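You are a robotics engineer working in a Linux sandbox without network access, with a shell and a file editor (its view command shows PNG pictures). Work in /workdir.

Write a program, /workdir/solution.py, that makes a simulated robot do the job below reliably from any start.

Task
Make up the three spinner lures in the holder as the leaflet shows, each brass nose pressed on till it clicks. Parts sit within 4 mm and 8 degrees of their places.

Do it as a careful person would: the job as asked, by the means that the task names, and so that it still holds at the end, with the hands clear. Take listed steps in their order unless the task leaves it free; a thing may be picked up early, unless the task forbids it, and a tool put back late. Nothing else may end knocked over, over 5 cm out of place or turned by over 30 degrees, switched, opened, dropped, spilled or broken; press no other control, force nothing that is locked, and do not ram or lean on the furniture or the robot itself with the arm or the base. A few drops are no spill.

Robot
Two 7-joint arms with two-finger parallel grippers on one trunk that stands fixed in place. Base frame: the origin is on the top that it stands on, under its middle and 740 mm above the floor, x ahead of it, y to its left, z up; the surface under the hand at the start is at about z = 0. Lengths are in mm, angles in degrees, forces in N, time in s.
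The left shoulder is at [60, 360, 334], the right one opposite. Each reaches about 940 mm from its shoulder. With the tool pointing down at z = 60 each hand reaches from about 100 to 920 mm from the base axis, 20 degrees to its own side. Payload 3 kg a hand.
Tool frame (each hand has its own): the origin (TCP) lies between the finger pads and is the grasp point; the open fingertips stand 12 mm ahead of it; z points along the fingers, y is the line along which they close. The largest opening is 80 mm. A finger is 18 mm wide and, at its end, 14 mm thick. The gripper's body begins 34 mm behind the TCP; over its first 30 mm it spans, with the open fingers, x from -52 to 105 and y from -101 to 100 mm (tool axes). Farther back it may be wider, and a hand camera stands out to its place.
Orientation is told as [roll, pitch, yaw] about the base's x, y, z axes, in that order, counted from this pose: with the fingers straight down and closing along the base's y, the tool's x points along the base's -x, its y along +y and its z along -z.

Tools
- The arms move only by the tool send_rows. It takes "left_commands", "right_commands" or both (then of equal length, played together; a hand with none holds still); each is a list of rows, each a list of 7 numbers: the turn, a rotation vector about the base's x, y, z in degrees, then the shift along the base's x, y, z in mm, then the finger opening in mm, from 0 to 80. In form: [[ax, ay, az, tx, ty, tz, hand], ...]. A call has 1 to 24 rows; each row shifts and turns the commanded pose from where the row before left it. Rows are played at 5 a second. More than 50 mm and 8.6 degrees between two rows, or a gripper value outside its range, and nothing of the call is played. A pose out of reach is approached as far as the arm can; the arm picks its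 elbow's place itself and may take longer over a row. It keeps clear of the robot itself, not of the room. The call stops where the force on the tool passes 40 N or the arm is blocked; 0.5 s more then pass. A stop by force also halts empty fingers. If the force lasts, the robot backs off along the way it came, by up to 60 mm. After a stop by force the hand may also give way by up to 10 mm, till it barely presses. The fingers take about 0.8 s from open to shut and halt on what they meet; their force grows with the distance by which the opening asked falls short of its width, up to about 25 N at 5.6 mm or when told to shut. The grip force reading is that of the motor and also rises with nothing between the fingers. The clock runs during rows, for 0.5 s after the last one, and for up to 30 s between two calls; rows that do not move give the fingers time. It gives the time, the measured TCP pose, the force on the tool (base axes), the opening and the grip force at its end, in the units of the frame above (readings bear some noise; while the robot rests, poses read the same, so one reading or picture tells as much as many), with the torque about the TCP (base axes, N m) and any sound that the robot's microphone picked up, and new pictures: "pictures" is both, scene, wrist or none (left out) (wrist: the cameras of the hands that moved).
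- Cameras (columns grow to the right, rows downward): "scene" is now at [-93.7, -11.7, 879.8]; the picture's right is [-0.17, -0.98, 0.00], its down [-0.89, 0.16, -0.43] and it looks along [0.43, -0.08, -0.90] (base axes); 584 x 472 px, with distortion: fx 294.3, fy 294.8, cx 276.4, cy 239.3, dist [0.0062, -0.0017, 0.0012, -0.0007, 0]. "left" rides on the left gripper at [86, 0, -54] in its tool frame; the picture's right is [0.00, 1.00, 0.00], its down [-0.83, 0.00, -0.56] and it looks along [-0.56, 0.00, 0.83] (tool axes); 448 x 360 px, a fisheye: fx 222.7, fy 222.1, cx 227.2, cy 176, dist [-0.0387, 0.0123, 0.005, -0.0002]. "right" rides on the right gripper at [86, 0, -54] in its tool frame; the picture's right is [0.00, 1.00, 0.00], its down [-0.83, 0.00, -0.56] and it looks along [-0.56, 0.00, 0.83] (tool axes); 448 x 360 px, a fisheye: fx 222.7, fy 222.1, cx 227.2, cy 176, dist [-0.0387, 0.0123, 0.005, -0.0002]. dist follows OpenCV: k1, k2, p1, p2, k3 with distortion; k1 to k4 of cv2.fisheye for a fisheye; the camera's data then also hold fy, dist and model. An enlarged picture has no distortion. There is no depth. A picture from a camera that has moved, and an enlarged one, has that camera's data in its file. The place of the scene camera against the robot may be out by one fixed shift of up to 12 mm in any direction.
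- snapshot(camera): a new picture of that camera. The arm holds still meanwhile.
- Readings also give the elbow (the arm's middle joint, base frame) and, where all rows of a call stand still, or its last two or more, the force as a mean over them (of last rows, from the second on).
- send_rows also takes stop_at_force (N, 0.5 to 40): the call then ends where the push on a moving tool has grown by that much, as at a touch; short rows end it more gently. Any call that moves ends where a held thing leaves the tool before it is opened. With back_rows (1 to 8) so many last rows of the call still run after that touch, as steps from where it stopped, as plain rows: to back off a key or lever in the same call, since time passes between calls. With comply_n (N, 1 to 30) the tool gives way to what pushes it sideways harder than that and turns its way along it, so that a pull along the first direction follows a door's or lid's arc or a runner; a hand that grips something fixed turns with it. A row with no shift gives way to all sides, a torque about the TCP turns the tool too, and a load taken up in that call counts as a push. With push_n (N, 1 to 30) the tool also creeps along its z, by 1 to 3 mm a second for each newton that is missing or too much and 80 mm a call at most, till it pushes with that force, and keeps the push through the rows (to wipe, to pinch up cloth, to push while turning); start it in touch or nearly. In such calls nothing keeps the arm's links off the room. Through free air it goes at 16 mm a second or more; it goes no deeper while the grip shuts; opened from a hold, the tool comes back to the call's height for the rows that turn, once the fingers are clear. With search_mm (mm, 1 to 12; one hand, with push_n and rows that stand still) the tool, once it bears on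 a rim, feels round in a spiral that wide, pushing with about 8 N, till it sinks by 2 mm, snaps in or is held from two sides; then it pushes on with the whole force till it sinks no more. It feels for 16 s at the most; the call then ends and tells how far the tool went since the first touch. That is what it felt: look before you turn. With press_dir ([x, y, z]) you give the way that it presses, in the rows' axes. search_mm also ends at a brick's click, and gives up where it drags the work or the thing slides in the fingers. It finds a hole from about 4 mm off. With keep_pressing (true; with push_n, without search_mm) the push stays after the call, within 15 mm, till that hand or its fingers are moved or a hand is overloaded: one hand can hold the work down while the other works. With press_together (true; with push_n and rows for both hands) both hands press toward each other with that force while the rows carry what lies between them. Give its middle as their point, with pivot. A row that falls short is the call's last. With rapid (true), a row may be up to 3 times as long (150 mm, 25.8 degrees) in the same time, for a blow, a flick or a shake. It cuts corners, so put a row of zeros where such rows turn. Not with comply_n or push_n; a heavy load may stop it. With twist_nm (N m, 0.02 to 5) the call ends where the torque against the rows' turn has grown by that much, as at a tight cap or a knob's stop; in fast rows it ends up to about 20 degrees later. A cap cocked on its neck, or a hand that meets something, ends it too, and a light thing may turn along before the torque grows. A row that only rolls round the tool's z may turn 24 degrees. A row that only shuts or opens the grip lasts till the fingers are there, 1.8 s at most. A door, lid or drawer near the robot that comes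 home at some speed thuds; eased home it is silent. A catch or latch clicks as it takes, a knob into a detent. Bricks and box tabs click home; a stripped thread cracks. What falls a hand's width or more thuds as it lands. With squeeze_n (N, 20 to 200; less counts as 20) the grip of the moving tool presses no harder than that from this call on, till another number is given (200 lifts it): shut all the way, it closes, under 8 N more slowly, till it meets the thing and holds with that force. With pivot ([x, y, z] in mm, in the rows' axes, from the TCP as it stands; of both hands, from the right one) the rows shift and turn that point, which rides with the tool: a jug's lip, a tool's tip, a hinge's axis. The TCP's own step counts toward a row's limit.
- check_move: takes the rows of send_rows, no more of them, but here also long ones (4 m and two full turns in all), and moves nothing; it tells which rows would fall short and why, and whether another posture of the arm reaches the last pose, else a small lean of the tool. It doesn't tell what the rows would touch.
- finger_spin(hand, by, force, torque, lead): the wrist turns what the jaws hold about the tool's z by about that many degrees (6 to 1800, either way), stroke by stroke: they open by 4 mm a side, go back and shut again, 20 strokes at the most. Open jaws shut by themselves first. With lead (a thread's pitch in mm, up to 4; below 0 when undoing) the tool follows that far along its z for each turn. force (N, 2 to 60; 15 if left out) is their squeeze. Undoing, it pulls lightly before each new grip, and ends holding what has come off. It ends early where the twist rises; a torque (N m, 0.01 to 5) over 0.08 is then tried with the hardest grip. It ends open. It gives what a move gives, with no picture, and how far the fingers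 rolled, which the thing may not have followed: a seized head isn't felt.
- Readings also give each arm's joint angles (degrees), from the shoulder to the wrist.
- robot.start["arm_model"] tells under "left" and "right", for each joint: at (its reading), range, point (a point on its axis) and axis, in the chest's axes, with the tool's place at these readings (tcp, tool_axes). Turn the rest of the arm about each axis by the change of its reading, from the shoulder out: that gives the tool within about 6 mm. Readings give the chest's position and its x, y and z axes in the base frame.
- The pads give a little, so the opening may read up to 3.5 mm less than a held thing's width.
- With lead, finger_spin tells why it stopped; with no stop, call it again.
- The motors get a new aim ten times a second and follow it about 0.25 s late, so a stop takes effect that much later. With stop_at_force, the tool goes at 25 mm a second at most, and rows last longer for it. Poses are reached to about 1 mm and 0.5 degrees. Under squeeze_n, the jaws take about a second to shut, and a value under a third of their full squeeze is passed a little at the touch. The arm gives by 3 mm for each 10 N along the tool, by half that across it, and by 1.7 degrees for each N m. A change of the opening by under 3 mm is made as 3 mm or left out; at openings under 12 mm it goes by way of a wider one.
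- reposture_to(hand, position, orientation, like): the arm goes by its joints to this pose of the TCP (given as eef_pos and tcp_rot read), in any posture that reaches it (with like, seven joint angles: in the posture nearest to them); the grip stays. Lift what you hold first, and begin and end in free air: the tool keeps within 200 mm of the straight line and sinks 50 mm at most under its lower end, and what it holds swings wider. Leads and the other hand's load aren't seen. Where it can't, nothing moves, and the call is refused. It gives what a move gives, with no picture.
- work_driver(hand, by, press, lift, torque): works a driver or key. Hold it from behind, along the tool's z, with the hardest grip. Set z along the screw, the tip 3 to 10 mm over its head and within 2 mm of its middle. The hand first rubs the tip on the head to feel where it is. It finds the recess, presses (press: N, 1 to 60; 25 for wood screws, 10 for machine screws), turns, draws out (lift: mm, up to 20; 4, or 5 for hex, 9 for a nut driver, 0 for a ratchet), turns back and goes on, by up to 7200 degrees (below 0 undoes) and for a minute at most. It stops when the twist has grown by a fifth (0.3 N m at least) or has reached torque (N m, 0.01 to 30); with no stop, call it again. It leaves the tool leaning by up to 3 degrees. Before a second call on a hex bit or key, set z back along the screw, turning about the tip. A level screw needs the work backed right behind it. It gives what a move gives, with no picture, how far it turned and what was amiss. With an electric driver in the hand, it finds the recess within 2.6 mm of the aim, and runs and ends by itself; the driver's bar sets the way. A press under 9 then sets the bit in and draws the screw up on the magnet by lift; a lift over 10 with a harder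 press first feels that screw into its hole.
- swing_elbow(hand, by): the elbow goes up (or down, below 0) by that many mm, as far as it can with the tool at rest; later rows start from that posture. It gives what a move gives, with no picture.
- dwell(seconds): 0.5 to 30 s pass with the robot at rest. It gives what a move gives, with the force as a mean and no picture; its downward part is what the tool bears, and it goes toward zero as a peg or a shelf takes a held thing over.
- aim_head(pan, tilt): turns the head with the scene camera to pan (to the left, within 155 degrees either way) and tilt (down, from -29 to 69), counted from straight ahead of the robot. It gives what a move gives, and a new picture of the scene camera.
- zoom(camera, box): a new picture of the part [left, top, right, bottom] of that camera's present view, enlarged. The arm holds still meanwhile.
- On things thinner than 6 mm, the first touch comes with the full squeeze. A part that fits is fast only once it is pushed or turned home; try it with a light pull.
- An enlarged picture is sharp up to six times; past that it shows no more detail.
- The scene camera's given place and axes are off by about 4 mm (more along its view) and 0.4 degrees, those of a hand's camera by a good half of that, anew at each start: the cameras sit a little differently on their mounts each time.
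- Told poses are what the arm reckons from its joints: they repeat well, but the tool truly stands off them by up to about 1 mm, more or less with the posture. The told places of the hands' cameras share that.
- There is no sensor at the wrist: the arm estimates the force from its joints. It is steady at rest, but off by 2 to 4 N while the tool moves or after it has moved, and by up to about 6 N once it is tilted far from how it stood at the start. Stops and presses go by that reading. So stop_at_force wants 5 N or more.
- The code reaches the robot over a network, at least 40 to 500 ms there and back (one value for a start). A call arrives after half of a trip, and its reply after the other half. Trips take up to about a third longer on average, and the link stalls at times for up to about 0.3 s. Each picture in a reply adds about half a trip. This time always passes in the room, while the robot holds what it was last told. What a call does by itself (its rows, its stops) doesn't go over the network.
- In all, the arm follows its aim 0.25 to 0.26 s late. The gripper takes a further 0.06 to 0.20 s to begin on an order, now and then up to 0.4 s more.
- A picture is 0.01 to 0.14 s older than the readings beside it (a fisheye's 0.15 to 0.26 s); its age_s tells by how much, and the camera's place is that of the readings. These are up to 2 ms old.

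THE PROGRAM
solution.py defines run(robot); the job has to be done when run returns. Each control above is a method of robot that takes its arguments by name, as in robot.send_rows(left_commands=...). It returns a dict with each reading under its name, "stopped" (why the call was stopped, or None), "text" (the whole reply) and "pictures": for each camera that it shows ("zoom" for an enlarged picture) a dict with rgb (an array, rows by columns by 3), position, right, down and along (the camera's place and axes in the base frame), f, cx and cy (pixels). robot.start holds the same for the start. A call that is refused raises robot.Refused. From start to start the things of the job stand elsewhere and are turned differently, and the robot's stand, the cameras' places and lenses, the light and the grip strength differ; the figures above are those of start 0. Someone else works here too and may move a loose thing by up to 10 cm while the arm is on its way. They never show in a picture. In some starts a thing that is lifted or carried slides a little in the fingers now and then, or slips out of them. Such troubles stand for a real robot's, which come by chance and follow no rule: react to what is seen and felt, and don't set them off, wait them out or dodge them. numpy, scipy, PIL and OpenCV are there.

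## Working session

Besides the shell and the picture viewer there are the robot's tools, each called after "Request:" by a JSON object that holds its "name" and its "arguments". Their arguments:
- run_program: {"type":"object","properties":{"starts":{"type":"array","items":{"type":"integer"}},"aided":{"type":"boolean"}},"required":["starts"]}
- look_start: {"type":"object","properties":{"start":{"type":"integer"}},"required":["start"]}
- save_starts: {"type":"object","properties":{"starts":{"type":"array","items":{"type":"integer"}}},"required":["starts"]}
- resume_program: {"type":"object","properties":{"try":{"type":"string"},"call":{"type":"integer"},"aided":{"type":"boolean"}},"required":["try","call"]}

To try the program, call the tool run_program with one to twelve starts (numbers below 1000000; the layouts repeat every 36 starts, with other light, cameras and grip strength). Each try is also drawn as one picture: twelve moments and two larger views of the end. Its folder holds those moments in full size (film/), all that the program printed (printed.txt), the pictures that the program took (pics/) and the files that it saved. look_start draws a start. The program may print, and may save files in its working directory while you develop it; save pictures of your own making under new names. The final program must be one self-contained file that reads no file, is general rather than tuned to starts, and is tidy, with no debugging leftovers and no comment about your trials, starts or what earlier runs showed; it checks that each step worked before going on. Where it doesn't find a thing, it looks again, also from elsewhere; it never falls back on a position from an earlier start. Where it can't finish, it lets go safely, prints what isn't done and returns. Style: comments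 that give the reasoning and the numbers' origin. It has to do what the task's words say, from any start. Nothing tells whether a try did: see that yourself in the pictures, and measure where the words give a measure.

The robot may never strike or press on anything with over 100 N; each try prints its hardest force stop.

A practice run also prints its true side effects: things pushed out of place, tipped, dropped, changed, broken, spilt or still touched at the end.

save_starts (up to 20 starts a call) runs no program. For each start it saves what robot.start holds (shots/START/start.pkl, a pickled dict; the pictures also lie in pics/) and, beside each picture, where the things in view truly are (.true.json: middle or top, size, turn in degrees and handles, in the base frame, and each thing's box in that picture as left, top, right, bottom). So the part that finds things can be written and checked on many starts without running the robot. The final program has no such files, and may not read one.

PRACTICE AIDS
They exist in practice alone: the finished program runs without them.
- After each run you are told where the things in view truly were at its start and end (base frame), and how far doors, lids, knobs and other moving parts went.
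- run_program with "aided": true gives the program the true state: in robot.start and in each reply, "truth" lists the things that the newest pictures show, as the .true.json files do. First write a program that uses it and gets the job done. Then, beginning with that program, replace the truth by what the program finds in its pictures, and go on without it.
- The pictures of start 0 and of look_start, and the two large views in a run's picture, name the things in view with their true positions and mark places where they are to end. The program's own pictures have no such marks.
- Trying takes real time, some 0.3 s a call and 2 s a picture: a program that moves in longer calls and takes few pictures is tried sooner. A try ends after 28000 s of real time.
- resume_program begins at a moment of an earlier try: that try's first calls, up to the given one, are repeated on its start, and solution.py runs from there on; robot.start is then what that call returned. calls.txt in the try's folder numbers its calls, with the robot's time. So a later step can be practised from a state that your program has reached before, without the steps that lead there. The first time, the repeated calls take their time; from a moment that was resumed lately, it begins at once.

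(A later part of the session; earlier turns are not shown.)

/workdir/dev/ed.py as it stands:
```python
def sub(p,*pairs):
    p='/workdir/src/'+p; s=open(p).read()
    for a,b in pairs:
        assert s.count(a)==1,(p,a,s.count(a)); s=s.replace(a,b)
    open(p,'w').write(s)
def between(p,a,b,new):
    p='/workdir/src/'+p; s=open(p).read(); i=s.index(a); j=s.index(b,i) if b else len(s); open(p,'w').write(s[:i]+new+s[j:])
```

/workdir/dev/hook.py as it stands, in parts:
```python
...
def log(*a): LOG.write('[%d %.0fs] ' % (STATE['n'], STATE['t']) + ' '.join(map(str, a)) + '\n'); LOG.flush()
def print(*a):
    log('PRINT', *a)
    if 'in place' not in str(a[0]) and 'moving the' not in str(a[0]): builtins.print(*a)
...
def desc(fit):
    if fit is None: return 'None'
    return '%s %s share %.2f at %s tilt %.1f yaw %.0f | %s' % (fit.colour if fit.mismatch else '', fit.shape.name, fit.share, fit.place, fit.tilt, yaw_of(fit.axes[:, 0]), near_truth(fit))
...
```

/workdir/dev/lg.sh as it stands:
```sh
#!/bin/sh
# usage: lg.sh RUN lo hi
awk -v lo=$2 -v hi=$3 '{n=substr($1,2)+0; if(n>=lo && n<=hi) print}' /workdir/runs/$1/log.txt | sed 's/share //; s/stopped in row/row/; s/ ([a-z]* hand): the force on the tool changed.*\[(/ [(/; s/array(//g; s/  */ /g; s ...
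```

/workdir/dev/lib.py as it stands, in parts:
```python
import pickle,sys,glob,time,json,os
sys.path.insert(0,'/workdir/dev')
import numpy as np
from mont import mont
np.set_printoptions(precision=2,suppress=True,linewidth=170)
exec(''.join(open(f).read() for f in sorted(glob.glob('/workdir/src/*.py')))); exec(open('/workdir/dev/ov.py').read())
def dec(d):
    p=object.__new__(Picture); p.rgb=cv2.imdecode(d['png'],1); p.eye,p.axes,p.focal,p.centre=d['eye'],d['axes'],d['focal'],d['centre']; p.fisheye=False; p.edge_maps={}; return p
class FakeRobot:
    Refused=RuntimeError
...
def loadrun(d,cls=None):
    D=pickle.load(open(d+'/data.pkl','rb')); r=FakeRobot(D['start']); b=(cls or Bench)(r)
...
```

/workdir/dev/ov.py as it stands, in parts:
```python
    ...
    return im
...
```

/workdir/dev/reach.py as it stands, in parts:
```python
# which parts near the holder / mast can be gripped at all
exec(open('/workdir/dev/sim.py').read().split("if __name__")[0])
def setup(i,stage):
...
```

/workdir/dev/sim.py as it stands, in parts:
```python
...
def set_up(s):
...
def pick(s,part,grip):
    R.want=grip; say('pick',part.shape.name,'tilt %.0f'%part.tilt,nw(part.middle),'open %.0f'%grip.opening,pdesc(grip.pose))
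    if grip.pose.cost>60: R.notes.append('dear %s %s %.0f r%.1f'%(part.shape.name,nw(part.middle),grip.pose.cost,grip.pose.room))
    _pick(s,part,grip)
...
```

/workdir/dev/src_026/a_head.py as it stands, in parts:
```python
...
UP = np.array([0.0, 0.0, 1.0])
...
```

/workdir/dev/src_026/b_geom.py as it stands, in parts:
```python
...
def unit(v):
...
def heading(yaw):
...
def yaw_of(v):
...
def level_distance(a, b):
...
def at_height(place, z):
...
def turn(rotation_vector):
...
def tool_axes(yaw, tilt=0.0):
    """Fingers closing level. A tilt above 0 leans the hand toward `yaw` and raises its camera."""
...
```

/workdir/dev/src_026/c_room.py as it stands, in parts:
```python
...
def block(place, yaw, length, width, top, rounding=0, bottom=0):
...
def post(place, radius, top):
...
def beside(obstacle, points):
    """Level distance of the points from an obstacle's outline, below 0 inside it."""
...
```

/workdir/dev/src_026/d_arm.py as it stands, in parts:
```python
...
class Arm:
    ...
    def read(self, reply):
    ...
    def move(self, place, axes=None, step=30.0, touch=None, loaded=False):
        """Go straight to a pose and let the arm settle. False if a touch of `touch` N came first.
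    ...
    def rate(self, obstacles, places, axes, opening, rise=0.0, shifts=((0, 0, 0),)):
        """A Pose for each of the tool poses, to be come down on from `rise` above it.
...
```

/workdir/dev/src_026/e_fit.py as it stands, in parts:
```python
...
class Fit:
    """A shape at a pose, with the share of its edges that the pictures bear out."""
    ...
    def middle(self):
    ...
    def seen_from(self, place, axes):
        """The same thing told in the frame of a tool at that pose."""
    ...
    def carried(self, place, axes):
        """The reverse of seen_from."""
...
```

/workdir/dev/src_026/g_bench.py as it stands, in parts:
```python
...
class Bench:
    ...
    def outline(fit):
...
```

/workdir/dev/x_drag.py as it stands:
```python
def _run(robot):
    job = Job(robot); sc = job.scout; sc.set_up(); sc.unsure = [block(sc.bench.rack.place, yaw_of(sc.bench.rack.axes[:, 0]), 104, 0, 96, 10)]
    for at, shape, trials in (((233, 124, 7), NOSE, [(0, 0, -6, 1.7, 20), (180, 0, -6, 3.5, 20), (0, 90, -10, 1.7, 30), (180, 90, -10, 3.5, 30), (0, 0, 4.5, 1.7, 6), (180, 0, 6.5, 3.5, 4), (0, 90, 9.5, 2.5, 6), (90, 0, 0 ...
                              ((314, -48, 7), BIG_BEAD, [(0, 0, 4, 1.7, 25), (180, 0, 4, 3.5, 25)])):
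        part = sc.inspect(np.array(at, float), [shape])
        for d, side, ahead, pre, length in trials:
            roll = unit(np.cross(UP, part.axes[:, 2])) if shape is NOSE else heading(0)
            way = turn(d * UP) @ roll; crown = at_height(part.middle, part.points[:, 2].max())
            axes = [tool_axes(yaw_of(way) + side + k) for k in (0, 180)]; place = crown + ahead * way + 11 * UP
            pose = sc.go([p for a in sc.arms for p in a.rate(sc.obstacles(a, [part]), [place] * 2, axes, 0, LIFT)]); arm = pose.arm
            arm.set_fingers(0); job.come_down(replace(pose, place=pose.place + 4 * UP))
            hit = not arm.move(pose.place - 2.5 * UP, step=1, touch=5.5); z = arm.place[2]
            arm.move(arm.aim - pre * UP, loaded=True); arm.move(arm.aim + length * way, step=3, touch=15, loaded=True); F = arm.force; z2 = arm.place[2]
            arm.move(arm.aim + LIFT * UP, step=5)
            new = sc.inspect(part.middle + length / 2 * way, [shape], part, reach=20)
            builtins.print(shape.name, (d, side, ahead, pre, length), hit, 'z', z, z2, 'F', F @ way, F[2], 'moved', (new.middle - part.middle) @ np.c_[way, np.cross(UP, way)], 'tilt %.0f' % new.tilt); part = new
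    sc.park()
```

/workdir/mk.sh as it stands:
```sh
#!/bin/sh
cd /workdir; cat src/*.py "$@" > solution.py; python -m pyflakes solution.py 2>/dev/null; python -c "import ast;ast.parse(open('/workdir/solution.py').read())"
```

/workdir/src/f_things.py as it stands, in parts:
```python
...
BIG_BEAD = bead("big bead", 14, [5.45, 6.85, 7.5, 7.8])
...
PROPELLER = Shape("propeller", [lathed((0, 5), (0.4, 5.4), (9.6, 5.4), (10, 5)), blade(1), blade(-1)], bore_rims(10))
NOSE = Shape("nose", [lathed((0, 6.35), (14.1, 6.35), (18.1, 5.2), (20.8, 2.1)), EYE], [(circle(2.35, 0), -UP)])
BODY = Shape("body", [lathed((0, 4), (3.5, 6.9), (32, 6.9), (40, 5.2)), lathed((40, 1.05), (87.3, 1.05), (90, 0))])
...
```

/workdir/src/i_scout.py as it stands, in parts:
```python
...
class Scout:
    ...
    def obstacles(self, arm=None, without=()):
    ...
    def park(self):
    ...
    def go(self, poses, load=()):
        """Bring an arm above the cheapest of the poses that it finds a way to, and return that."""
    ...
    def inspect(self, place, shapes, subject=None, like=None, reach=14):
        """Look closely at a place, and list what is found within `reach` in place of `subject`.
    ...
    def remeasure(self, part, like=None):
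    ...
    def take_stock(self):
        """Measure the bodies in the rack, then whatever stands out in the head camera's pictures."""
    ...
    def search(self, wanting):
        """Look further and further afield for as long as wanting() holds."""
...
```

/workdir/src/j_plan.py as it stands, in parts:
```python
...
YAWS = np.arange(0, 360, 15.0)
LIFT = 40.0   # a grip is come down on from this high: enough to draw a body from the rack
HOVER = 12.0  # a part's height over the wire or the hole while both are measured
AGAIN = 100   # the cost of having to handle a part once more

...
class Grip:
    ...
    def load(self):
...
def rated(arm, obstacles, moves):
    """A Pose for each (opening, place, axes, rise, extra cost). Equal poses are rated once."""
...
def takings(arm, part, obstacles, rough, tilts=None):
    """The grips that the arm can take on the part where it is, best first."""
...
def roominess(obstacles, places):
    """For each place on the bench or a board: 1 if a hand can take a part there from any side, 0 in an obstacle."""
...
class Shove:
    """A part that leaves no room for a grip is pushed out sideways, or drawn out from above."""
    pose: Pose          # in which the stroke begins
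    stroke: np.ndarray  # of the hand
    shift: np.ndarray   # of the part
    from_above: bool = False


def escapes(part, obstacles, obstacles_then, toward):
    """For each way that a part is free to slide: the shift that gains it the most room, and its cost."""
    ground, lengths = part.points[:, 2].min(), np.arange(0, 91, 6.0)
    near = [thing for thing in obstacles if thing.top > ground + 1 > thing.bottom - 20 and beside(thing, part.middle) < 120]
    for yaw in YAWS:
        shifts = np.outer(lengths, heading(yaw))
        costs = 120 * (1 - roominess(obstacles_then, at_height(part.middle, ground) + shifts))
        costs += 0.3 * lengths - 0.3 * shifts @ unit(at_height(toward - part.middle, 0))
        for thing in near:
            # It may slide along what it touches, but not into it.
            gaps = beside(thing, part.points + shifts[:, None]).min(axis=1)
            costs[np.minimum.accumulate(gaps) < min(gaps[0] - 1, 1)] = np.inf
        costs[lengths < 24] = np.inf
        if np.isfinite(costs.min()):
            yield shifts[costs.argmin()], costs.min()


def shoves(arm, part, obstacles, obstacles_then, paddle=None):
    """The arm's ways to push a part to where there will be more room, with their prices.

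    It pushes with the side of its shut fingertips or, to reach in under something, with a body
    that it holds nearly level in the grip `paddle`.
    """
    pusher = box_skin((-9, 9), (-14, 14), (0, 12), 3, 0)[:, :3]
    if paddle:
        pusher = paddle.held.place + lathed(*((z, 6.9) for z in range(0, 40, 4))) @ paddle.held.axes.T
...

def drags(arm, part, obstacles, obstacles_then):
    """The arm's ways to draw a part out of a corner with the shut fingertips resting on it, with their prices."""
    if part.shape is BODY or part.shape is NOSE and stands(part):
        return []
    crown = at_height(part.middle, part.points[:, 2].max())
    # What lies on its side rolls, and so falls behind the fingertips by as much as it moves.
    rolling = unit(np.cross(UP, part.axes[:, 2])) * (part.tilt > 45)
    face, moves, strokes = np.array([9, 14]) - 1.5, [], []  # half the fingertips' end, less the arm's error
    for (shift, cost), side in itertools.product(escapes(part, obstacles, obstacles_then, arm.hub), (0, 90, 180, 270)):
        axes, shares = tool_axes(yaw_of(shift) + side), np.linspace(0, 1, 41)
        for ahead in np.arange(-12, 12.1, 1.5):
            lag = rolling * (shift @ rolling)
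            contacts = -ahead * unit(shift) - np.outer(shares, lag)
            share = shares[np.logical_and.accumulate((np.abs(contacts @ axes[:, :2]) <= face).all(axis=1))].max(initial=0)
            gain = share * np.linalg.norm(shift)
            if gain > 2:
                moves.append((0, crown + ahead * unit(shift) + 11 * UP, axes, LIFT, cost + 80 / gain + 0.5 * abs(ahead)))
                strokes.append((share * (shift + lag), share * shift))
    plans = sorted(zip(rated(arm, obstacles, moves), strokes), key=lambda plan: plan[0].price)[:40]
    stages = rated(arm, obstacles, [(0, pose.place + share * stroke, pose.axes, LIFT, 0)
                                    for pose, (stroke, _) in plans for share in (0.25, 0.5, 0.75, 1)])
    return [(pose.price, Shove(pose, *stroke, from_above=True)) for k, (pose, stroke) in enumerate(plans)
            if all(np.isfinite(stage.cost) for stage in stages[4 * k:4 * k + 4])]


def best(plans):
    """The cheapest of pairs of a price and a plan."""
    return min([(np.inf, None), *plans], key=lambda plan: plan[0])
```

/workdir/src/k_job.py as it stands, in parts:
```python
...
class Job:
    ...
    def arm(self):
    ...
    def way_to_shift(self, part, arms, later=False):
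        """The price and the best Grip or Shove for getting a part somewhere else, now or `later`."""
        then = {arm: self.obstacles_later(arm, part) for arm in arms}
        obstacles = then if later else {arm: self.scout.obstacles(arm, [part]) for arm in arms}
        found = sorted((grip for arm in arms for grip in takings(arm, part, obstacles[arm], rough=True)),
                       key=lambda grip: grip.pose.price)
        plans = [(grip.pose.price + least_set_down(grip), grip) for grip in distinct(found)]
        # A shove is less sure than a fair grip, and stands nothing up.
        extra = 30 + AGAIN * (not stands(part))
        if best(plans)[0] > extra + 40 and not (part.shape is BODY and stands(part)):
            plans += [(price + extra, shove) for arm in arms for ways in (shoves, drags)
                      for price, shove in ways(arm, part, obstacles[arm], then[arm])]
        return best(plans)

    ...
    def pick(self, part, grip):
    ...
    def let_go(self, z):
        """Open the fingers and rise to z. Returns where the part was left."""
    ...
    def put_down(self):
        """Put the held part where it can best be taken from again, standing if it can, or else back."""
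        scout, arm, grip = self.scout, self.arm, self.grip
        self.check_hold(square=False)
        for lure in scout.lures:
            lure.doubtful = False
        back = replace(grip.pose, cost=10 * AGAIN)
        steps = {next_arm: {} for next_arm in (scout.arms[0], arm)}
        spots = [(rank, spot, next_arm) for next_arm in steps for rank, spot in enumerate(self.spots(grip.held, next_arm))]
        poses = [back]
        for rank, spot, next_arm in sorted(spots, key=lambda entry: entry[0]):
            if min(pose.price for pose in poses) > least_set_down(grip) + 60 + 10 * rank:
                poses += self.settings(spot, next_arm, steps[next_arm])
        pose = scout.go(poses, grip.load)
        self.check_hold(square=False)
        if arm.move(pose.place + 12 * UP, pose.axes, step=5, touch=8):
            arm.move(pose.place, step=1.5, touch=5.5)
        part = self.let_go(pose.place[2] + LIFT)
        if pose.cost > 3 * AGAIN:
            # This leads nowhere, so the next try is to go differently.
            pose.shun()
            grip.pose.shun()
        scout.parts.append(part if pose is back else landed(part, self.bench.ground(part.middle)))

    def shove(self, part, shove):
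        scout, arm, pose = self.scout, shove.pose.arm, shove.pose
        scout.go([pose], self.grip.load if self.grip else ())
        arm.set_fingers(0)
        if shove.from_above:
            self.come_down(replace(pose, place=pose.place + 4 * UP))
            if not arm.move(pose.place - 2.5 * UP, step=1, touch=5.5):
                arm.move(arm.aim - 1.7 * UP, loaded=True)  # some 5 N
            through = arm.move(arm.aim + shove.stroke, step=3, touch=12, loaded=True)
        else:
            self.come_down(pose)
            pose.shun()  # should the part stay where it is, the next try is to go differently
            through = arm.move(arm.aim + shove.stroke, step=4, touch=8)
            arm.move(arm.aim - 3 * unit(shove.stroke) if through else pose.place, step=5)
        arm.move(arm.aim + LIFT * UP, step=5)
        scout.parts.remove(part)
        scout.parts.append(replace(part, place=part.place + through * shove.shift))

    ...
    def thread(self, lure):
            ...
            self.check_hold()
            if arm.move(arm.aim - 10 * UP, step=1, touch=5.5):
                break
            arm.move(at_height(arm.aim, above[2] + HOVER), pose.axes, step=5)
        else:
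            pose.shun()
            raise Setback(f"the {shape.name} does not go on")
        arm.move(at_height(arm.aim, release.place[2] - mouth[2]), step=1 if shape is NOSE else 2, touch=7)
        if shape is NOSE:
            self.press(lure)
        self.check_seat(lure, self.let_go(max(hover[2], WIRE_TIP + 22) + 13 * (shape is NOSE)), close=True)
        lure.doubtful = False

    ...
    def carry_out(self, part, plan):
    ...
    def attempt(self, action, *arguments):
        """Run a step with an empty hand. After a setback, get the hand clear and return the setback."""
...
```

Request:
{"name": "run_program", "arguments": {"starts": [224], "aided": true}}

```text
start 224: the program crashed; ended at 83 s after 56 calls; force stops 0; side effects: none; picture: runs/028_start224/film.png
truly, at the start (base frame, mm): yellow lure body middle [392.0, 93.0, 49.0], turned -137.0 degrees; big red bead middle [431.0, 240.0, 7.0], turned 60.0 degrees; gold propeller middle [639.0, 316.0, 5.0], turned 118.0 degrees; small black bead middle [475.0, 101.0, 6.0], turned -118.0 degrees; green lure body middle [468.0, 165.0, 49.0], turned -137.0 degrees; big orange bead middle [506.0, 80.0, 7.0], turned -17.0 degrees; silver propeller middle [271.0, 274.0, 5.0], turned 15.0 degrees; blue lure body middle [430.0, 129.0, 49.0], turned -137.0 degrees; big pink bead middle [314.0, -48.0, 7.0], turned -64.0 degrees; gold propeller middle [361.0, 368.0, 5.0], turned -3.0 degrees; small yellow bead middle [546.0, 282.0, 18.0], turned -56.0 degrees; brass nose middle [371.0, 188.0, 7.0], turned -169.0 degrees; brass nose middle [503.0, 132.0, 7.0], turned 64.0 degrees; brass nose middle [233.0, 124.0, 7.0], turned -91.0 degrees; leaflet middle [632.0, 0.0, 133.0],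 turned -139.0 degrees; bead board middle [550.0, 365.0, 9.0], turned -129.0 degrees
truly, at the end (base frame, mm): yellow lure body middle [392.0, 93.0, 49.0], turned -137.0 degrees; big red bead middle [431.0, 240.0, 7.0], turned 60.0 degrees; gold propeller middle [639.0, 316.0, 5.0], turned 118.0 degrees; small black bead middle [475.0, 101.0, 6.0], turned -118.0 degrees; green lure body middle [468.0, 165.0, 49.0], turned -137.0 degrees; big orange bead middle [506.0, 80.0, 7.0], turned -17.0 degrees; silver propeller middle [271.0, 274.0, 5.0], turned 15.0 degrees; small white bead middle [143.0, 238.0, 6.0], turned 110.0 degrees; blue lure body middle [430.0, 129.0, 49.0], turned -137.0 degrees; big pink bead middle [314.0, -48.0, 7.0], turned -64.0 degrees; gold propeller middle [361.0, 368.0, 5.0], turned -3.0 degrees; small yellow bead middle [546.0, 282.0, 18.0], turned -56.0 degrees; brass nose middle [371.0, 188.0, 7.0], turned -169.0 degrees; brass nose middle [503.0, 132.0, 7.0], turned 64.0 degrees; brass nose middle [233.0, 124.0, 7.0], turned -91.0 degrees; bead board middle [204.0, 8.0, 9.0], turned -129.0 degrees
Traceback (most recent call last):
  File "solution.py", line 2328, in run
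    try: _run(Spy(robot))
         ~~~~^^^^^^^^^^^^
  File "solution.py", line 2348, in _run
    pose = sc.go([p for a in sc.arms for p in a.rate(sc.obstacles(a, [part]), [place] * 2, axes, 0, LIFT)]); arm = pose.arm
  File "solution.py", line 1215, in go
    raise Setback("no arm finds a way there")
<run_path>.Setback: no arm finds a way there
```

```bash
cd /workdir; python - <<'E'
s=open('/workdir/dev/x_drag.py').read()
s=s.replace("        for d, side","        if shape is NOSE:\n            sc.inspect(np.array((314, -48, 7.)), [BIG_BEAD]); job.next_steps = lambda *a: []; job.spots = lambda *a: [np.array([215., 10, 12])]\n            g = [g for a in sc.arms for g in takings(a, part, sc.obstacles(a, [part]), True, [0, 12, -12])][0]; job.carry_out(part, g); part = sc.remeasure(sc.parts[-1]); log(desc(part))\n        for d, side")
s=s.replace("            pose = sc.go([p for a in sc.arms for p in a.rate(sc.obstacles(a, [part]), [place] * 2, axes, 0, LIFT)]); arm = pose.arm\n","            try: pose = sc.go([p for a in sc.arms for p in a.rate(sc.obstacles(a, [part]), [place] * 2, axes, 0, LIFT)]); arm = pose.arm\n            except Setback: builtins.print('skip'); continue\n")
s=s.replace("np.array([215., 10, 12])","np.array([270., 75, 0])")
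open('/workdir/dev/x_drag.py','w').write(s)
E
./mk.sh dev/hook.py dev/x_drag.py; python - <<'E'
exec(open('/workdir/dev/lib.py').read())
b=block((204,7.5),-129,184,124,12); r=block((430,129),-137,160,44,18)
for p in [(270,75),(233,124),(290,60),(300,80),(200,150)]: print(p,beside(b,np.array([*p,0.])),beside(r,np.array([*p,0.])))
E
```

```text
(270, 75) 1.9924982076348101 87.87096988093626
(233, 124) 16.78779585018239 127.94322438585104
(290, 60) 2.9217166067769824 73.16211539295054
(300, 80) 24.757839746414774 57.46080250540107
(200, 150) 34.800962510792964 167.4070011860195
```

```bash
cd /workdir; sed -i 's/np.array(\[270., 75, 0\])/np.array([180., 175, 0])/' dev/x_drag.py; sed -i 's/sc.inspect(np.array((314, -48, 7.)), \[BIG_BEAD\]); job/sc.inspect(np.array((143, 238, 7.)), [SMALL_BEAD]); job/' dev/x_drag.py; ./mk.sh dev/hook.py dev/x_drag.py
```

```text
(no output)
```

Request:
{"name": "run_program", "arguments": {"starts": [224], "aided": true}}

```text
start 224: the program ran to its end; ended at 378 s after 218 calls; force stops 0; side effects: none; picture: runs/029_start224/film.png
truly, at the start (base frame, mm): yellow lure body middle [392.0, 93.0, 49.0], turned -137.0 degrees; big red bead middle [431.0, 240.0, 7.0], turned 60.0 degrees; gold propeller middle [639.0, 316.0, 5.0], turned 118.0 degrees; small black bead middle [475.0, 101.0, 6.0], turned -118.0 degrees; green lure body middle [468.0, 165.0, 49.0], turned -137.0 degrees; big orange bead middle [506.0, 80.0, 7.0], turned -17.0 degrees; silver propeller middle [271.0, 274.0, 5.0], turned 15.0 degrees; blue lure body middle [430.0, 129.0, 49.0], turned -137.0 degrees; big pink bead middle [314.0, -48.0, 7.0], turned -64.0 degrees; gold propeller middle [361.0, 368.0, 5.0], turned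 -3.0 degrees; small yellow bead middle [546.0, 282.0, 18.0], turned -56.0 degrees; brass nose middle [371.0, 188.0, 7.0], turned -169.0 degrees; brass nose middle [503.0, 132.0, 7.0], turned 64.0 degrees; brass nose middle [233.0, 124.0, 7.0], turned -91.0 degrees; leaflet middle [632.0, 0.0, 133.0], turned -139.0 degrees; bead board middle [550.0, 365.0, 9.0], turned -129.0 degrees
truly, at the end (base frame, mm): yellow lure body middle [392.0, 93.0, 49.0], turned -137.0 degrees; big red bead middle [431.0, 240.0, 7.0], turned 60.0 degrees; gold propeller middle [639.0, 316.0, 5.0], turned 118.0 degrees; small black bead middle [475.0, 101.0, 6.0], turned -118.0 degrees; green lure body middle [468.0, 165.0, 49.0], turned -137.0 degrees; big orange bead middle [506.0, 80.0, 7.0], turned -17.0 degrees; silver propeller middle [271.0, 274.0, 5.0], turned 15.0 degrees; blue lure body middle [430.0, 129.0, 49.0], turned -137.0 degrees; big pink bead middle [314.0, -48.0, 7.0], turned -64.0 degrees; gold propeller middle [361.0, 368.0, 5.0], turned -3.0 degrees; small yellow bead middle [546.0, 282.0, 18.0], turned -56.0 degrees; brass nose middle [371.0, 188.0, 7.0], turned -169.0 degrees; brass nose middle [503.0, 132.0, 7.0], turned 64.0 degrees; brass nose middle [187.0, 179.0, 6.0], turned 31.0 degrees
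nose (0, 0, -6, 1.7, 20) True z 25.5 25.6 F -0.41038774496249397 5.0 moved [10.83 -0.48] tilt 90
nose (180, 0, -6, 3.5, 20) True z 25.5 25.4 F 1.2624888839552912 9.3 moved [10.9  -0.53] tilt 90
nose (0, 90, -10, 1.7, 30) True z 25.5 25.4 F 0.2821247521467565 6.0 moved [15.21 -0.02] tilt 90
nose (180, 90, -10, 3.5, 30) True z 25.4 25.4 F -0.4862739441251273 9.8 moved [15.44 -0.71] tilt 90
nose (0, 0, 4.5, 1.7, 6) True z 25.7 26.1 F 0.6157763067023017 6.5 moved [ 5.13 -0.31] tilt 90
nose (180, 0, 6.5, 3.5, 4) True z 25.4 25.8 F -1.9792617822298395 7.8 moved [-0.65  0.16] tilt 90
nose (0, 90, 9.5, 2.5, 6) True z 25.6 26.2 F 0.21540496922715313 7.9 moved [ 5.37 -0.01] tilt 90
nose (90, 0, 0, 1.7, 15) True z 25.5 25.3 F -4.441371149212091 6.3 moved [ 3.41 -0.28] tilt 90
nose (270, 0, 0, 3.5, 15) True z 25.5 24.8 F 1.2792324806043829 8.9 moved [-0.77  0.15] tilt 90
skip
skip
```

```bash
cd /workdir; cat > /tmp/e4.py <<'E'
exec(open('/workdir/dev/ed.py').read())
between('j_plan.py','def drags(','def best(plans)','''def rolls(arm, part, obstacles):
    """The arm's ways to roll a lying part away from a wall under its shut fingertips, with their prices."""
    if part.shape in (BODY, PROPELLER) or part.tilt < 45:
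        return []
    bore = part.axes[:, 2]
    crown = at_height(part.place + 6.5 * bore, part.points[:, 2].max())
    walls = [thing for thing in obstacles if thing.top > crown[2] - 3 > thing.bottom]
    moves, shifts = [], []
    for way in unit(np.cross(UP, bore)) * [[1], [-1]]:
        path = np.outer(np.arange(0, 24, 0.5), way)
        path = path[slides_freely(part, obstacles, path)]
        gains = np.min([beside(wall, part.middle + path) for wall in walls], axis=0)
        # The fingertips' end measures 18 by 28. The part falls behind under it by as much as it moves.
        for (side, half), aside in itertools.product(((0, 9), (90, 14), (180, 9), (270, 14)), (0, -5, 5)):
            for behind in np.arange(4.5, 2 * half - 3):
                last = min(int(2 * (behind - 1.5)), len(path) - 1)
                if gains[last] > gains[0] + 2:
                    moves.append((0, crown + (half - behind) * way + aside * bore + 11 * UP, tool_axes(yaw_of(way) + side),
                                  LIFT, 35 + 80 / (gains[last] - gains[0]) + abs(aside)))
                    shifts.append(path[last])
    plans = sorted(zip(rated(arm, obstacles, moves), shifts), key=lambda plan: plan[0].price)[:40]
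    ends = rated(arm, obstacles, [(0, pose.place + 2 * shift, pose.axes, LIFT, 0) for pose, shift in plans])
    return [(pose.price, Shove(pose, 2 * shift, shift, from_above=True)) for (pose, shift), end in zip(plans, ends) if np.isfinite(end.cost)]


''')
between('j_plan.py','def escapes(','def shoves(','''def slides_freely(part, obstacles, path):
    """How far along a row of shifts a part gets. It may slide along what it touches, but not into it."""
    free = np.ones(len(path), bool)
    for thing in obstacles:
        points = part.points[(part.points[:, 2] < thing.top - 1) & (part.points[:, 2] > thing.bottom - 20)]
        if len(points) and beside(thing, part.middle) < 120:
            gaps = beside(thing, points + path[:, None]).min(axis=1)
            free &= np.minimum.accumulate(gaps) >= min(gaps[0] - 1, 1)
    return free


def escapes(part, obstacles, obstacles_then, toward):
    """For each way that a part is free to slide: the shift that gains it the most room, and its cost."""
    ground, lengths = part.points[:, 2].min(), np.arange(0, 91, 6.0)
    for yaw in YAWS:
        shifts = np.outer(lengths, heading(yaw))
        costs = 120 * (1 - roominess(obstacles_then, at_height(part.middle, ground) + shifts))
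        costs += 0.3 * lengths - 0.3 * shifts @ unit(at_height(toward - part.middle, 0))
        costs[(lengths < 24) | ~slides_freely(part, obstacles, shifts)] = np.inf
        if np.isfinite(costs.min()):
            yield shifts[costs.argmin()], costs.min()


''')
sub('j_plan.py',('or drawn out from above','or rolled out from above'))
sub('k_job.py',('''            plans += [(price + extra, shove) for arm in arms for ways in (shoves, drags)
                      for price, shove in ways(arm, part, obstacles[arm], then[arm])]''',
'''            plans += [(price + extra, shove) for arm in arms
                      for price, shove in shoves(arm, part, obstacles[arm], then[arm]) + rolls(arm, part, obstacles[arm])]'''),
('arm.move(arm.aim - 1.7 * UP, loaded=True)  # some 5 N','arm.move(arm.aim - 1.7 * UP, loaded=True)  # some 5 N, by the give of the arm'))
E
python /tmp/e4.py; cat > dev/bay.py <<'E'
exec(open('/workdir/dev/reach.py').read().rsplit("if __name__",1)[0])
job=setup(int(sys.argv[1]),0); sc=job.scout; H=job.bench.holder; rng=np.random.default_rng(1); b=job.bench
for k in range(int(sys.argv[2])):
    while True:
        X=H.place+H.axes@[rng.uniform(-70,70),rng.choice([-1,1])*rng.uniform(28,42),0] if k%3==2 else H.place+H.axes@[rng.uniform(-12,12),rng.choice([-1,1])*rng.uniform(28,42),0]
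        f=Fit(NOSE,X,turn(rng.uniform(0,360)*UP)@turn([0,90,0])); f=replace(f,place=f.place+at_height(X-f.middle,-f.points[:,2].min()))
        if all(beside(t,f.points[f.points[:,2]<t.top]).min(initial=9)>.3 for t in b.obstacles()): break
    out=[]
    for j in range(5):
        h=f.seen_from(H.place,H.axes); t=time.process_time(); price,plan=job.way_to_shift(f,sc.arms)
        out.append('%s dir %.0f: %.0f %s'%(np.round(h.middle[:2]),yaw_of(h.axes[:,2])%180,price,plan and (('roll' if plan.from_above else 'shove')+' %.0f r%.1f'%(np.linalg.norm(plan.shift),plan.pose.room) if isinstance(plan,Shove) else 'grip w%.0f own %.0f tilt %.0f r%.1f'%(plan.width,plan.cost,plan.tilt,plan.pose.room))))
        if not isinstance(plan,Shove): break
        f=replace(f,place=f.place+plan.shift)
    builtins.print(' -> '.join(out),'%.1fs'%(time.process_time()-t),flush=True)
E
python dev/bay.py 8 14 & python dev/bay.py 3 14 > /tmp/b3.txt; wait; cat /tmp/b3.txt
```

```text
[ -5. -42.] dir 121: 226 grip w21 own 110 tilt 0 r8.3 1.9s
[ 3. 39.] dir 175: 182 grip w27 own 68 tilt 0 r7.3 1.9s
[-61. -37.] dir 82: 167 grip w13 own 28 tilt 0 r3.6 1.5s
[ 2. 40.] dir 138: 209 roll 5 r5.6 -> [ 6. 43.] dir 138: 203 grip w13 own 58 tilt 0 r2.2 2.3s
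[  0. -39.] dir 8: 190 grip w27 own 68 tilt 0 r4.6 1.8s
[-49. -41.] dir 107: 174 grip w13 own 58 tilt 0 r6.2 2.2s
[-6. 38.] dir 1: 186 grip w27 own 62 tilt 0 r4.3 1.9s
[ -1. -40.] dir 36: 235 grip w29 own 120 tilt 0 r7.0 1.6s
[58. 38.] dir 135: 222 roll 5 r3.5 -> [62. 41.] dir 135: 204 roll 7 r5.6 -> [67. 46.] dir 135: 124 grip w13 own 45 tilt -30 r2.2 2.2s
[  0. -39.] dir 61: 232 grip w21 own 110 tilt 0 r5.6 2.1s
[-6. 40.] dir 95: 165 grip w13 own 47 tilt 0 r5.9 1.7s
[ 66. -38.] dir 142: 219 grip w24 own 97 tilt 0 r4.6 2.0s
[  3. -38.] dir 171: 197 grip w27 own 73 tilt 0 r7.4 2.4s
[-5. 39.] dir 45: 229 grip w24 own 112 tilt 0 r5.9 2.5s
[-5. 34.] dir 163: 245 grip w32 own 127 tilt 0 r6.8 3.0s
[ -5. -42.] dir 31: 191 roll 8 r7.0 -> [ -1. -49.] dir 31: 182 roll 14 r9.5 -> [  6. -61.] dir 31: 125 grip w13 own 7 tilt 24 r6.6 2.6s
[ 58. -35.] dir 30: 230 roll 3 r3.5 -> [ 60. -38.] dir 30: 212 roll 5 r4.4 -> [ 62. -42.] dir 30: 163 grip w27 own 38 tilt 0 r4.0 2.0s
[ 2. 40.] dir 48: 237 grip w21 own 115 tilt 0 r4.7 1.9s
[ 3. 39.] dir 32: 240 grip w29 own 115 tilt 0 r5.2 1.8s
[ -6. -40.] dir 127: 217 grip w13 own 58 tilt 0 r1.7 2.3s
[ -4. -36.] dir 35: 203 roll 5 r7.5 -> [ -2. -40.] dir 35: 193 roll 10 r7.5 -> [  4. -48.] dir 35: 179 grip w13 own 43 tilt 12 r3.0 3.0s
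[  7. -39.] dir 80: 169 grip w13 own 53 tilt 0 r6.4 1.8s
[58. 38.] dir 45: 238 grip w24 own 112 tilt 0 r4.6 1.7s
[  0. -39.] dir 151: 197 roll 7 r7.5 -> [ -3. -45.] dir 151: 186 roll 9 r9.5 -> [ -8. -53.] dir 151: 167 grip w13 own 38 tilt -12 r3.5 2.6s
[-2. 32.] dir 170: 233 roll 3 r2.8 -> [-2. 35.] dir 170: 202 grip w27 own 73 tilt 0 r3.5 1.7s
[ 66. -38.] dir 53: 217 grip w21 own 96 tilt 0 r4.8 2.2s
[ 3. 33.] dir 2: 196 grip w27 own 73 tilt 0 r6.0 1.5s
[  0. -35.] dir 35: 208 roll 6 r4.7 -> [  4. -40.] dir 35: 195 roll 8 r8.0 -> [  8. -46.] dir 35: 202 grip w13 own 58 tilt 0 r2.3 2.0s
```

```bash
cd /workdir; cat > dev/x_bay.py <<'E'

def _run(robot):
    job = Job(robot); sc = job.scout; sc.set_up(); b = sc.bench; H = b.holder; rng = np.random.default_rng(SEED)
    sc.unsure = [block(b.rack.place, yaw_of(b.rack.axes[:, 0]), 104, 0, 96, 8)]
    for t in robot.start['truth']:
        if any(k in t['name'] for k in ('bead', 'propeller', 'nose')) and 'board' not in t['name']: sc.unsure.append(post(t['centre'], 22 if 'prop' in t['name'] else 9, t['centre'][2] * 2))
    at = np.array(NOSE_AT, float); sc.unsure = [u for u in sc.unsure if beside(u, at) > 0]; keep = list(sc.unsure)
    part = sc.inspect(at, [NOSE]); job.next_steps = lambda *a: []
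    for k in range(N):
        while True:
            X = H.place + H.axes @ [rng.uniform(-8, 8), rng.choice([-1, 1]) * rng.uniform(32, 41), 0]
            f = Fit(NOSE, X, H.axes @ turn((rng.uniform(20, 70) + 90 * rng.integers(4)) * UP) @ turn([0, 90, 0])); f = replace(f, place=f.place + at_height(X - f.middle, -f.points[:, 2].min()))
            if all(beside(t, f.points[f.points[:, 2] < t.top]).min(initial=9) > 1 for t in b.obstacles()): break
        if part.tilt < 45: builtins.print('standing'); break
        g = sorted((g for a in sc.arms for g in takings(a, part, sc.obstacles(a, [part]), True, [0]) if g.width < 13), key=lambda g: g.pose.price)[0]
        job.pick(part, g); arm = job.arm
        axes = [tool_axes(yaw_of(f.axes[:, 2]) + k) for k in (0, 180)]; places = [at_height(f.middle - a @ job.grip.held.middle, 38.5) for a in axes]
        pose = sc.go(arm.rate(sc.obstacles(arm), places, axes, 20, LIFT), job.grip.load); arm.move(pose.place, step=5); job.grip.opening = 20; job.let_go(90)
        part = sc.inspect(f.middle, [NOSE], reach=25); out = []
        for j in range(7):
            if part is None: out.append('LOST'); break
            h = part.seen_from(H.place, H.axes)
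            if beside(b.outline(H), part.middle) > 45: out.append('OUT'); break
            price, plan = job.way_to_shift(part, sc.arms)
            out.append('%s dir %.0f t%.0f: %.0f %s' % (np.round(h.middle[:2]), yaw_of(h.axes[:, 2]) % 360, part.tilt, price, plan and (('roll' if plan.from_above else 'shove') + ' %.0f r%.1f' % (np.linalg.norm(plan.shift), plan.pose.room) if isinstance(plan, Shove) else 'grip w%.0f own %.0f tilt %.0f r%.1f' % (plan.width, plan.cost, plan.tilt, plan.pose.room))))
            if plan is None: break
            job.set_downs = None; s = job.attempt(job.shift, part, plan)
            if s: out.append(str(s))
            part = sc.parts[-1] if sc.parts and not s else sc.inspect(part.middle, [NOSE], sc.parts[-1] if sc.parts else None, reach=30)
        builtins.print(STATE['n'], ' -> '.join(out))
        if out[-1] != 'OUT': break
    sc.park()
_sd = set_downs
def set_downs(grip): return [o for o in _sd(grip) if o[2] >= AGAIN] or _sd(grip)
SEED, N, NOSE_AT = 1, 10, (233, 124, 7)
CAP = 1500
E
sed -i 's/^    part = sc.inspect(at, \[NOSE\]); job/    job.spots = lambda *a: [np.array([180., 175, 0])]; part = sc.inspect(at, [NOSE]); job/' dev/x_bay.py; sed -i 's/^SEED, N, NOSE_AT = 1, 10, (233, 124, 7)/SEED, N, NOSE_AT = 1, 10, (233, 124, 7)/' dev/x_bay.py; python - <<'E'
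import json
for f in ('start0/pics/000_scene.json',): pass
E
ls shots | head -40 | tr '\n' ' '; python - <<'E'
import pickle
W={**pickle.load(open('/workdir/dev/world0.pkl','rb')),**pickle.load(open('/workdir/dev/world1.pkl','rb'))}
import numpy as np
for d in sorted(W,key=lambda s:s[-3:]):
    w=W[d]; H,A=w['big'][0]
    near=[(n,np.round((p-H)@A)[:2].astype(int).tolist()) for n,p,a,m,_ in w['parts'] if n!='body' and abs(((p-H)@A)[0])<100 and abs(((p-H)@A)[1])<75]
    print(d[-3:],int(d[-3:])%36,near,[np.round(p).astype(int).tolist() for n,p,a,m,_ in w['parts'] if n=='nose'])
E
```

```text
0 1 10 11 12 13 14 15 16 17 18 19 2 3 4 5 6 7 8 9 108 0 [('propeller', [73, -52]), ('propeller', [91, 44])] [[136, -122, 6], [557, -163, 6], [707, -426, 6]]
109 1 [] [[225, 37, 6], [552, -213, 6], [598, -206, 6]]
110 2 [] [[360, -2, 6], [481, 56, 6], [538, 505, 6]]
111 3 [('small bead', [-61, -74]), ('nose', [-9, 26]), ('nose', [45, -63])] [[358, -194, 6], [333, -295, 6], [484, -533, 18]]
112 4 [] [[323, 5, 6], [242, 142, 6], [566, 173, 18]]
113 5 [('big bead', [-50, -55]), ('big bead', [23, -63])] [[307, -73, 6], [149, 94, 6], [562, 227, 18]]
114 6 [('propeller', [-83, 65]), ('big bead', [89, 2])] [[102, 69, 6], [395, -352, 6], [501, -438, 10]]
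115 7 [('big bead', [-2, -37])] [[140, 107, 6], [425, -489, 18], [428, -515, 18]]
116 8 [('nose', [7, -48]), ('big bead', [73, -46])] [[232, 137, 6], [384, 191, 6], [496, 119, 6]]
117 9 [('small bead', [-38, 60]), ('small bead', [-10, -59]), ('small bead', [43, 66]), ('nose', [86, 40])] [[299, 80, 6], [434, -253, 6], [498, -455, 6]]
118 10 [] [[287, -92, 6], [567, -413, 18], [625, -427, 18]]
119 11 [('propeller', [-88, 67]), ('small bead', [-17, -73])] [[327, 75, 6], [476, -393, 18], [713, -392, 6]]
120 12 [('big bead', [38, -62]), ('propeller', [95, 60])] [[141, -61, 18], [211, 169, 6], [467, 250, 6]]
121 13 [('big bead', [90, -71])] [[211, 19, 18], [543, -195, 6], [563, -377, 6]]
122 14 [('small bead', [7, -34]), ('nose', [58, 36])] [[223, 117, 6], [412, -236, 6], [463, -424, 6]]
123 15 [('small bead', [-71, 34]), ('nose', [-48, 65]), ('propeller', [24, -57]), ('big bead', [87, -28])] [[239, -6, 6], [266, 231, 6], [636, 205, 6]]
124 16 [('big bead', [-86, 38])] [[262, 67, 18], [228, 156, 6], [553, 521, 18]]
125 17 [('big bead', [-62, 34])] [[226, -137, 6], [474, -238, 6], [432, -389, 6]]
126 18 [('big bead', [3, 74]), ('big bead', [92, 68]), ('propeller', [97, -7])] [[176, -147, 6], [83, 62, 6], [593, 455, 6]]
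127 19 [('nose', [-2, -53])] [[308, -256, 6], [467, -227, 6], [581, -158, 6]]
```

```bash
cd /workdir; python - <<'E'
s=open('/workdir/dev/x_bay.py').read()
i=s.index("    sc.unsure = [block"); j=s.index("    for k in range(N)")
s=s[:i]+"    sc.take_stock(); part = min((p for p in sc.parts if p.shape is NOSE), key=lambda p: level_distance(p.middle, H.place)); job.next_steps = lambda *a: []\n"+s[j:]
s=s.replace("part = sc.parts[-1] if sc.parts and not s else sc.inspect(part.middle, [NOSE], sc.parts[-1] if sc.parts else None, reach=30)","""part = sc.parts[-1]
            if s:
                part = sc.inspect(h.carried(H.place, H.axes).middle, [NOSE], part if part.shape is NOSE and level_distance(part.middle, H.place) < 70 else None, reach=30)
                if part is None: sc.search(sc.missing); part = sc.parts[-1]""")
open('/workdir/dev/x_bay.py','w').write(s)
E
./mk.sh dev/hook.py dev/x_bay.py
```

```text
(no output)
```

Request:
{"name": "run_program", "arguments": {"starts": [220], "aided": true}}

```text
start 220: the program crashed; ended at 508 s after 275 calls; force stops 0; side effects: sp nose0 is still touched; picture: runs/030_start220/film.png
truly, at the start (base frame, mm): yellow lure body middle [389.0, 100.0, 49.0], turned -118.0 degrees; big red bead middle [288.0, -80.0, 7.0], turned 177.0 degrees; gold propeller middle [504.0, 112.0, 5.0], turned 170.0 degrees; small black bead middle [356.0, 393.0, 6.0], turned 94.0 degrees; green lure body middle [438.0, 192.0, 49.0], turned -118.0 degrees; big orange bead middle [535.0, 326.0, 19.0], turned -72.0 degrees; silver propeller middle [285.0, 84.0, 11.0], turned 169.0 degrees; blue lure body middle [414.0, 146.0, 49.0], turned -118.0 degrees; big pink bead middle [264.0, 253.0, 7.0], turned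 -159.0 degrees; gold propeller middle [598.0, 274.0, 17.0], turned 0.0 degrees; small yellow bead middle [512.0, 472.0, 6.0], turned 106.0 degrees; brass nose middle [255.0, 139.0, 7.0], turned -14.0 degrees; brass nose middle [555.0, 182.0, 19.0], turned 65.0 degrees; brass nose middle [319.0, -7.0, 7.0], turned -104.0 degrees; leaflet middle [584.0, -34.0, 133.0], turned -127.0 degrees; lure body rack middle [414.0, 146.0, 9.0], turned -118.0 degrees
truly, at the end (base frame, mm): yellow lure body middle [389.0, 100.0, 49.0], turned -118.0 degrees; big red bead middle [288.0, -80.0, 7.0], turned 177.0 degrees; gold propeller middle [504.0, 112.0, 5.0], turned 170.0 degrees; small black bead middle [356.0, 393.0, 6.0], turned 94.0 degrees; green lure body middle [438.0, 192.0, 49.0], turned -118.0 degrees; big orange bead middle [535.0, 326.0, 19.0], turned -72.0 degrees; silver propeller middle [285.0, 84.0, 11.0], turned 169.0 degrees; blue lure body middle [414.0, 146.0, 49.0], turned -118.0 degrees; big pink bead middle [264.0, 253.0, 7.0], turned -159.0 degrees; gold propeller middle [598.0, 274.0, 17.0], turned 0.0 degrees; brass nose middle [193.0, 173.0, 46.0], turned -29.0 degrees; brass nose middle [555.0, 182.0, 19.0], turned 65.0 degrees; brass nose middle [319.0, -7.0, 7.0], turned -104.0 degrees; bead board middle [196.0, 31.0, 9.0], turned -135.0 degrees; lure body rack middle [414.0, 146.0, 9.0], turned -118.0 degrees; bead board middle [573.0, 285.0, 9.0], turned -131.0 degrees
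225 [ 2. 33.] dir 170 t90: 216 grip w27 own 73 tilt 0 r2.3 -> [ 2. 33.] dir 168 t90: 223 roll 4 r3.1 -> [ 3. 39.] dir 167 t90: 187 grip w27 own 73 tilt 0 r7.0 -> OUT
266 [ 1. 44.] dir 136 t90: 188 grip w13 own 58 tilt 0 r3.3 -> OUT
Traceback (most recent call last):
  File "solution.py", line 2334, in run
    try: _run(Spy(robot))
         ~~~~^^^^^^^^^^^^
  File "solution.py", line 2357, in _run
    pose = sc.go(arm.rate(sc.obstacles(arm), places, axes, 20, LIFT), job.grip.load); arm.move(pose.place, step=5); job.grip.opening = 20; job.let_go(90)
  File "solution.py", line 1215, in go
    raise Setback("no arm finds a way there")
<run_path>.Setback: no arm finds a way there
```

```bash
cd /workdir; dev/lg.sh 030_start220 150 230 220 | grep -v "^\[[0-9]* [0-9]*s\] up "; python - <<'E'
s=open('/workdir/dev/x_bay.py').read()
s=s.replace("for t in b.obstacles()): break\n","for t in b.obstacles()) and any(np.isfinite(p.cost) for a in sc.arms[:1] for p in a.rate(sc.obstacles(a), [at_height(f.middle, 38.5)] * 2, [tool_axes(yaw_of(f.axes[:, 2]) + k) for k in (0, 180)], 20, LIFT, shifts=[(x, 0, 0) for x in (-8, 0, 8)])): break\n")
s=s.replace("g = sorted((g for a in sc.arms for g","g = sorted((g for a in sc.arms[:1] for g")
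s=s.replace("SEED, N, NOSE_AT = 1, 10","SEED, N, NOSE_AT = 2, 10")
open('/workdir/dev/x_bay.py','w').write(s)
E
```

```text
[150 263s] let go at [318.8 241 38.9] F [0.2 0.5 0.5] gap 12.2 tilt 0 part [332.62 246.76 31.08] tilt 90
[158 277s] inspect right nw [57 401.] brass nose 0.65 at [333.8 250.44 6.33] tilt 90 yaw 125 | ('brass nose', [1.82, -0.28, 0.33]), 89) 3s
[158 277s] shift? nose [325.29 244.46 6.33] 216 Grip 3s
[158 277s] PRINT moving the brass nose to where there is more room
[163 287s] inspect right nw [57 403.] brass nose 0.69 at [333.08 249.89 6.34] tilt 90 yaw 123 | ('brass nose', [0.78, -0.36, 0.34]), 89) 2s
[163 287s] shift? nose [324.32 244.27 6.34] 228 Shove 1s
[163 287s] shove brass nose 0.69 at [333.08 249.89 6.34] tilt 90 yaw 123 | ('brass nose', [0.78, -0.36, 0.34]), 89) by [-1.62 2.53 -0 ] stroke [-3.24 5.05 -0 ] DRAG right cost 98 room 3.3 yaw -147 tilt 0 at [318.27 251.6
[169 303s] stopped: row 7 [('right', [318.0, 252.2, 25.3], [-0.2, -0.2, 1.0])]
[170 305s] loaded aim [318 252.2 23.6] at [318.1 252.2 25.3] F [-1.4 -0.1 4.8] gap 0.0
[171 306s] loaded aim [314.76 257.25 23.6 ] at [314.4 258 26.3] F [-1.8 0.6 4.9] gap 0.0
[172 309s] shoved to [322.7 246.8 6.34]
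[178 319s] inspect right nw [54 403.] brass nose 0.68 at [333.23 249.72 6.33] tilt 90 yaw 123 | ('brass nose', [0.02, 0.33, 0.33]), 90) 3s
[178 319s] shift? nose [324.54 243.99 6.33] 223 Shove 3s
[178 319s] PRINT moving the brass nose to where there is more room
[185 336s] inspect right nw [57 402.] brass nose 0.70 at [333.33 249.48 6.33] tilt 90 yaw 124 | ('brass nose', [0.14, 0.06, 0.33]), 90) 3s
[185 336s] shift? nose [324.66 243.73 6.33] 233 Shove 1s
[185 336s] shove brass nose 0.70 at [333.33 249.48 6.33] tilt 90 yaw 124 | ('brass nose', [0.14, 0.06, 0.33]), 90) by [-1.66 2.5 -0 ] stroke [-3.32 5 -0 ] DRAG right cost 103 room 2.8 yaw -146 tilt 0 at [318.49 251.04 23
[193 352s] stopped: row 7 [('right', [318.8, 251.0, 25.3], [-0.1, 0.6, 2.3])]
[194 353s] loaded aim [318.8 251 23.6] at [318.6 251.5 25.3] F [-0.8 -0.3 6.3] gap 0.0
[195 354s] loaded aim [315.48 256 23.6 ] at [315.4 255.9 26.1] F [0.8 0.6 4.9] gap 0.0
[196 357s] shoved to [323 246.23 6.33]
[202 368s] inspect right nw [54 403.] brass nose 0.72 at [330.23 254.43 6.35] tilt 90 yaw -57 | ('brass nose', [-0.09, 0.21, 0.35]), 89) 2s
[202 368s] shift? nose [321.46 248.83 6.35] 187 Grip 2s
[202 368s] PRINT moving the brass nose to where there is more room
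[208 380s] inspect right nw [51 403.] brass nose 0.77 at [330.71 254.22 6.34] tilt 90 yaw 123 | ('brass nose', [0.43, -0.05, 0.34]), 89) 2s
[208 380s] shift? nose [321.97 248.59 6.34] 188 Grip 2s
[208 380s] pick nose 30.849999999999998 right cost 88 room 6.6 yaw -237 tilt -0 at [315.63 252.83 19.8 ] q [67 42 0 100 -0 39 -55.]
[215 396s] gap 25.9 held [6.96 -13.42 13.44]
[218 403s] let go at [184.9 174.1 20.4] F [-0.3 0.6 0 ] gap 25.9 tilt 0 part [200.02 174.74 6.97] tilt 90
[225 413s] inspect right nw [15 255.] brass nose 0.80 at [199.8 174.78 6.35] tilt 90 yaw 119 | ('brass nose', [0.11, 0.18, 0.35]), 89) 2s
[225 413s] pick nose 24.7 right cost 7 room 14.1 yaw 29 tilt 0 at [189.79 169.13 13.5 ] q [76 28 0 127 -0 25 47.]
```

```bash
cd /workdir; cat > /tmp/e5.py <<'E'
exec(open('/workdir/dev/ed.py').read())
between('j_plan.py','    for way in unit(np.cross(UP, bore)) * [[1], [-1]]:','    plans = sorted(zip(rated(arm, obstacles, moves), shifts), key=lambda plan: plan[0].price)[:40]','''    for way in unit(np.cross(UP, bore)) * [[1], [-1]]:
        path = np.outer(np.arange(0, 3.1 * FACET, FACET / 4), way)
        path = path[slides_freely(part, obstacles, path)][::4]
        gains = np.min([beside(wall, part.middle + path) for wall in walls], axis=0)
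        # The fingertips' end measures 18 by 28. The part falls behind under it by as much as it moves.
        for (side, half), aside in itertools.product(((0, 9), (90, 14), (180, 9), (270, 14)), (0, -5, 5)):
            for behind in np.arange(4.5, 2 * half - 3):
                last = min(int((behind + 1) / FACET), len(path) - 1)
                if gains[last] > gains[0] + 2:
                    moves.append((0, crown + (half - behind) * way + aside * bore + 11 * UP, tool_axes(yaw_of(way) + side),
                                  LIFT, 35 + 80 / (gains[last] - gains[0]) + abs(aside)))
                    shifts.append(path[last])
''')
sub('j_plan.py',('''AGAIN = 100 ''','''FACET = 5.2   # a nose rolls by this much at a time, and drops back from less
AGAIN = 100 '''))
E
python /tmp/e5.py; ./mk.sh dev/hook.py dev/x_bay.py
```

```text
(no output)
```

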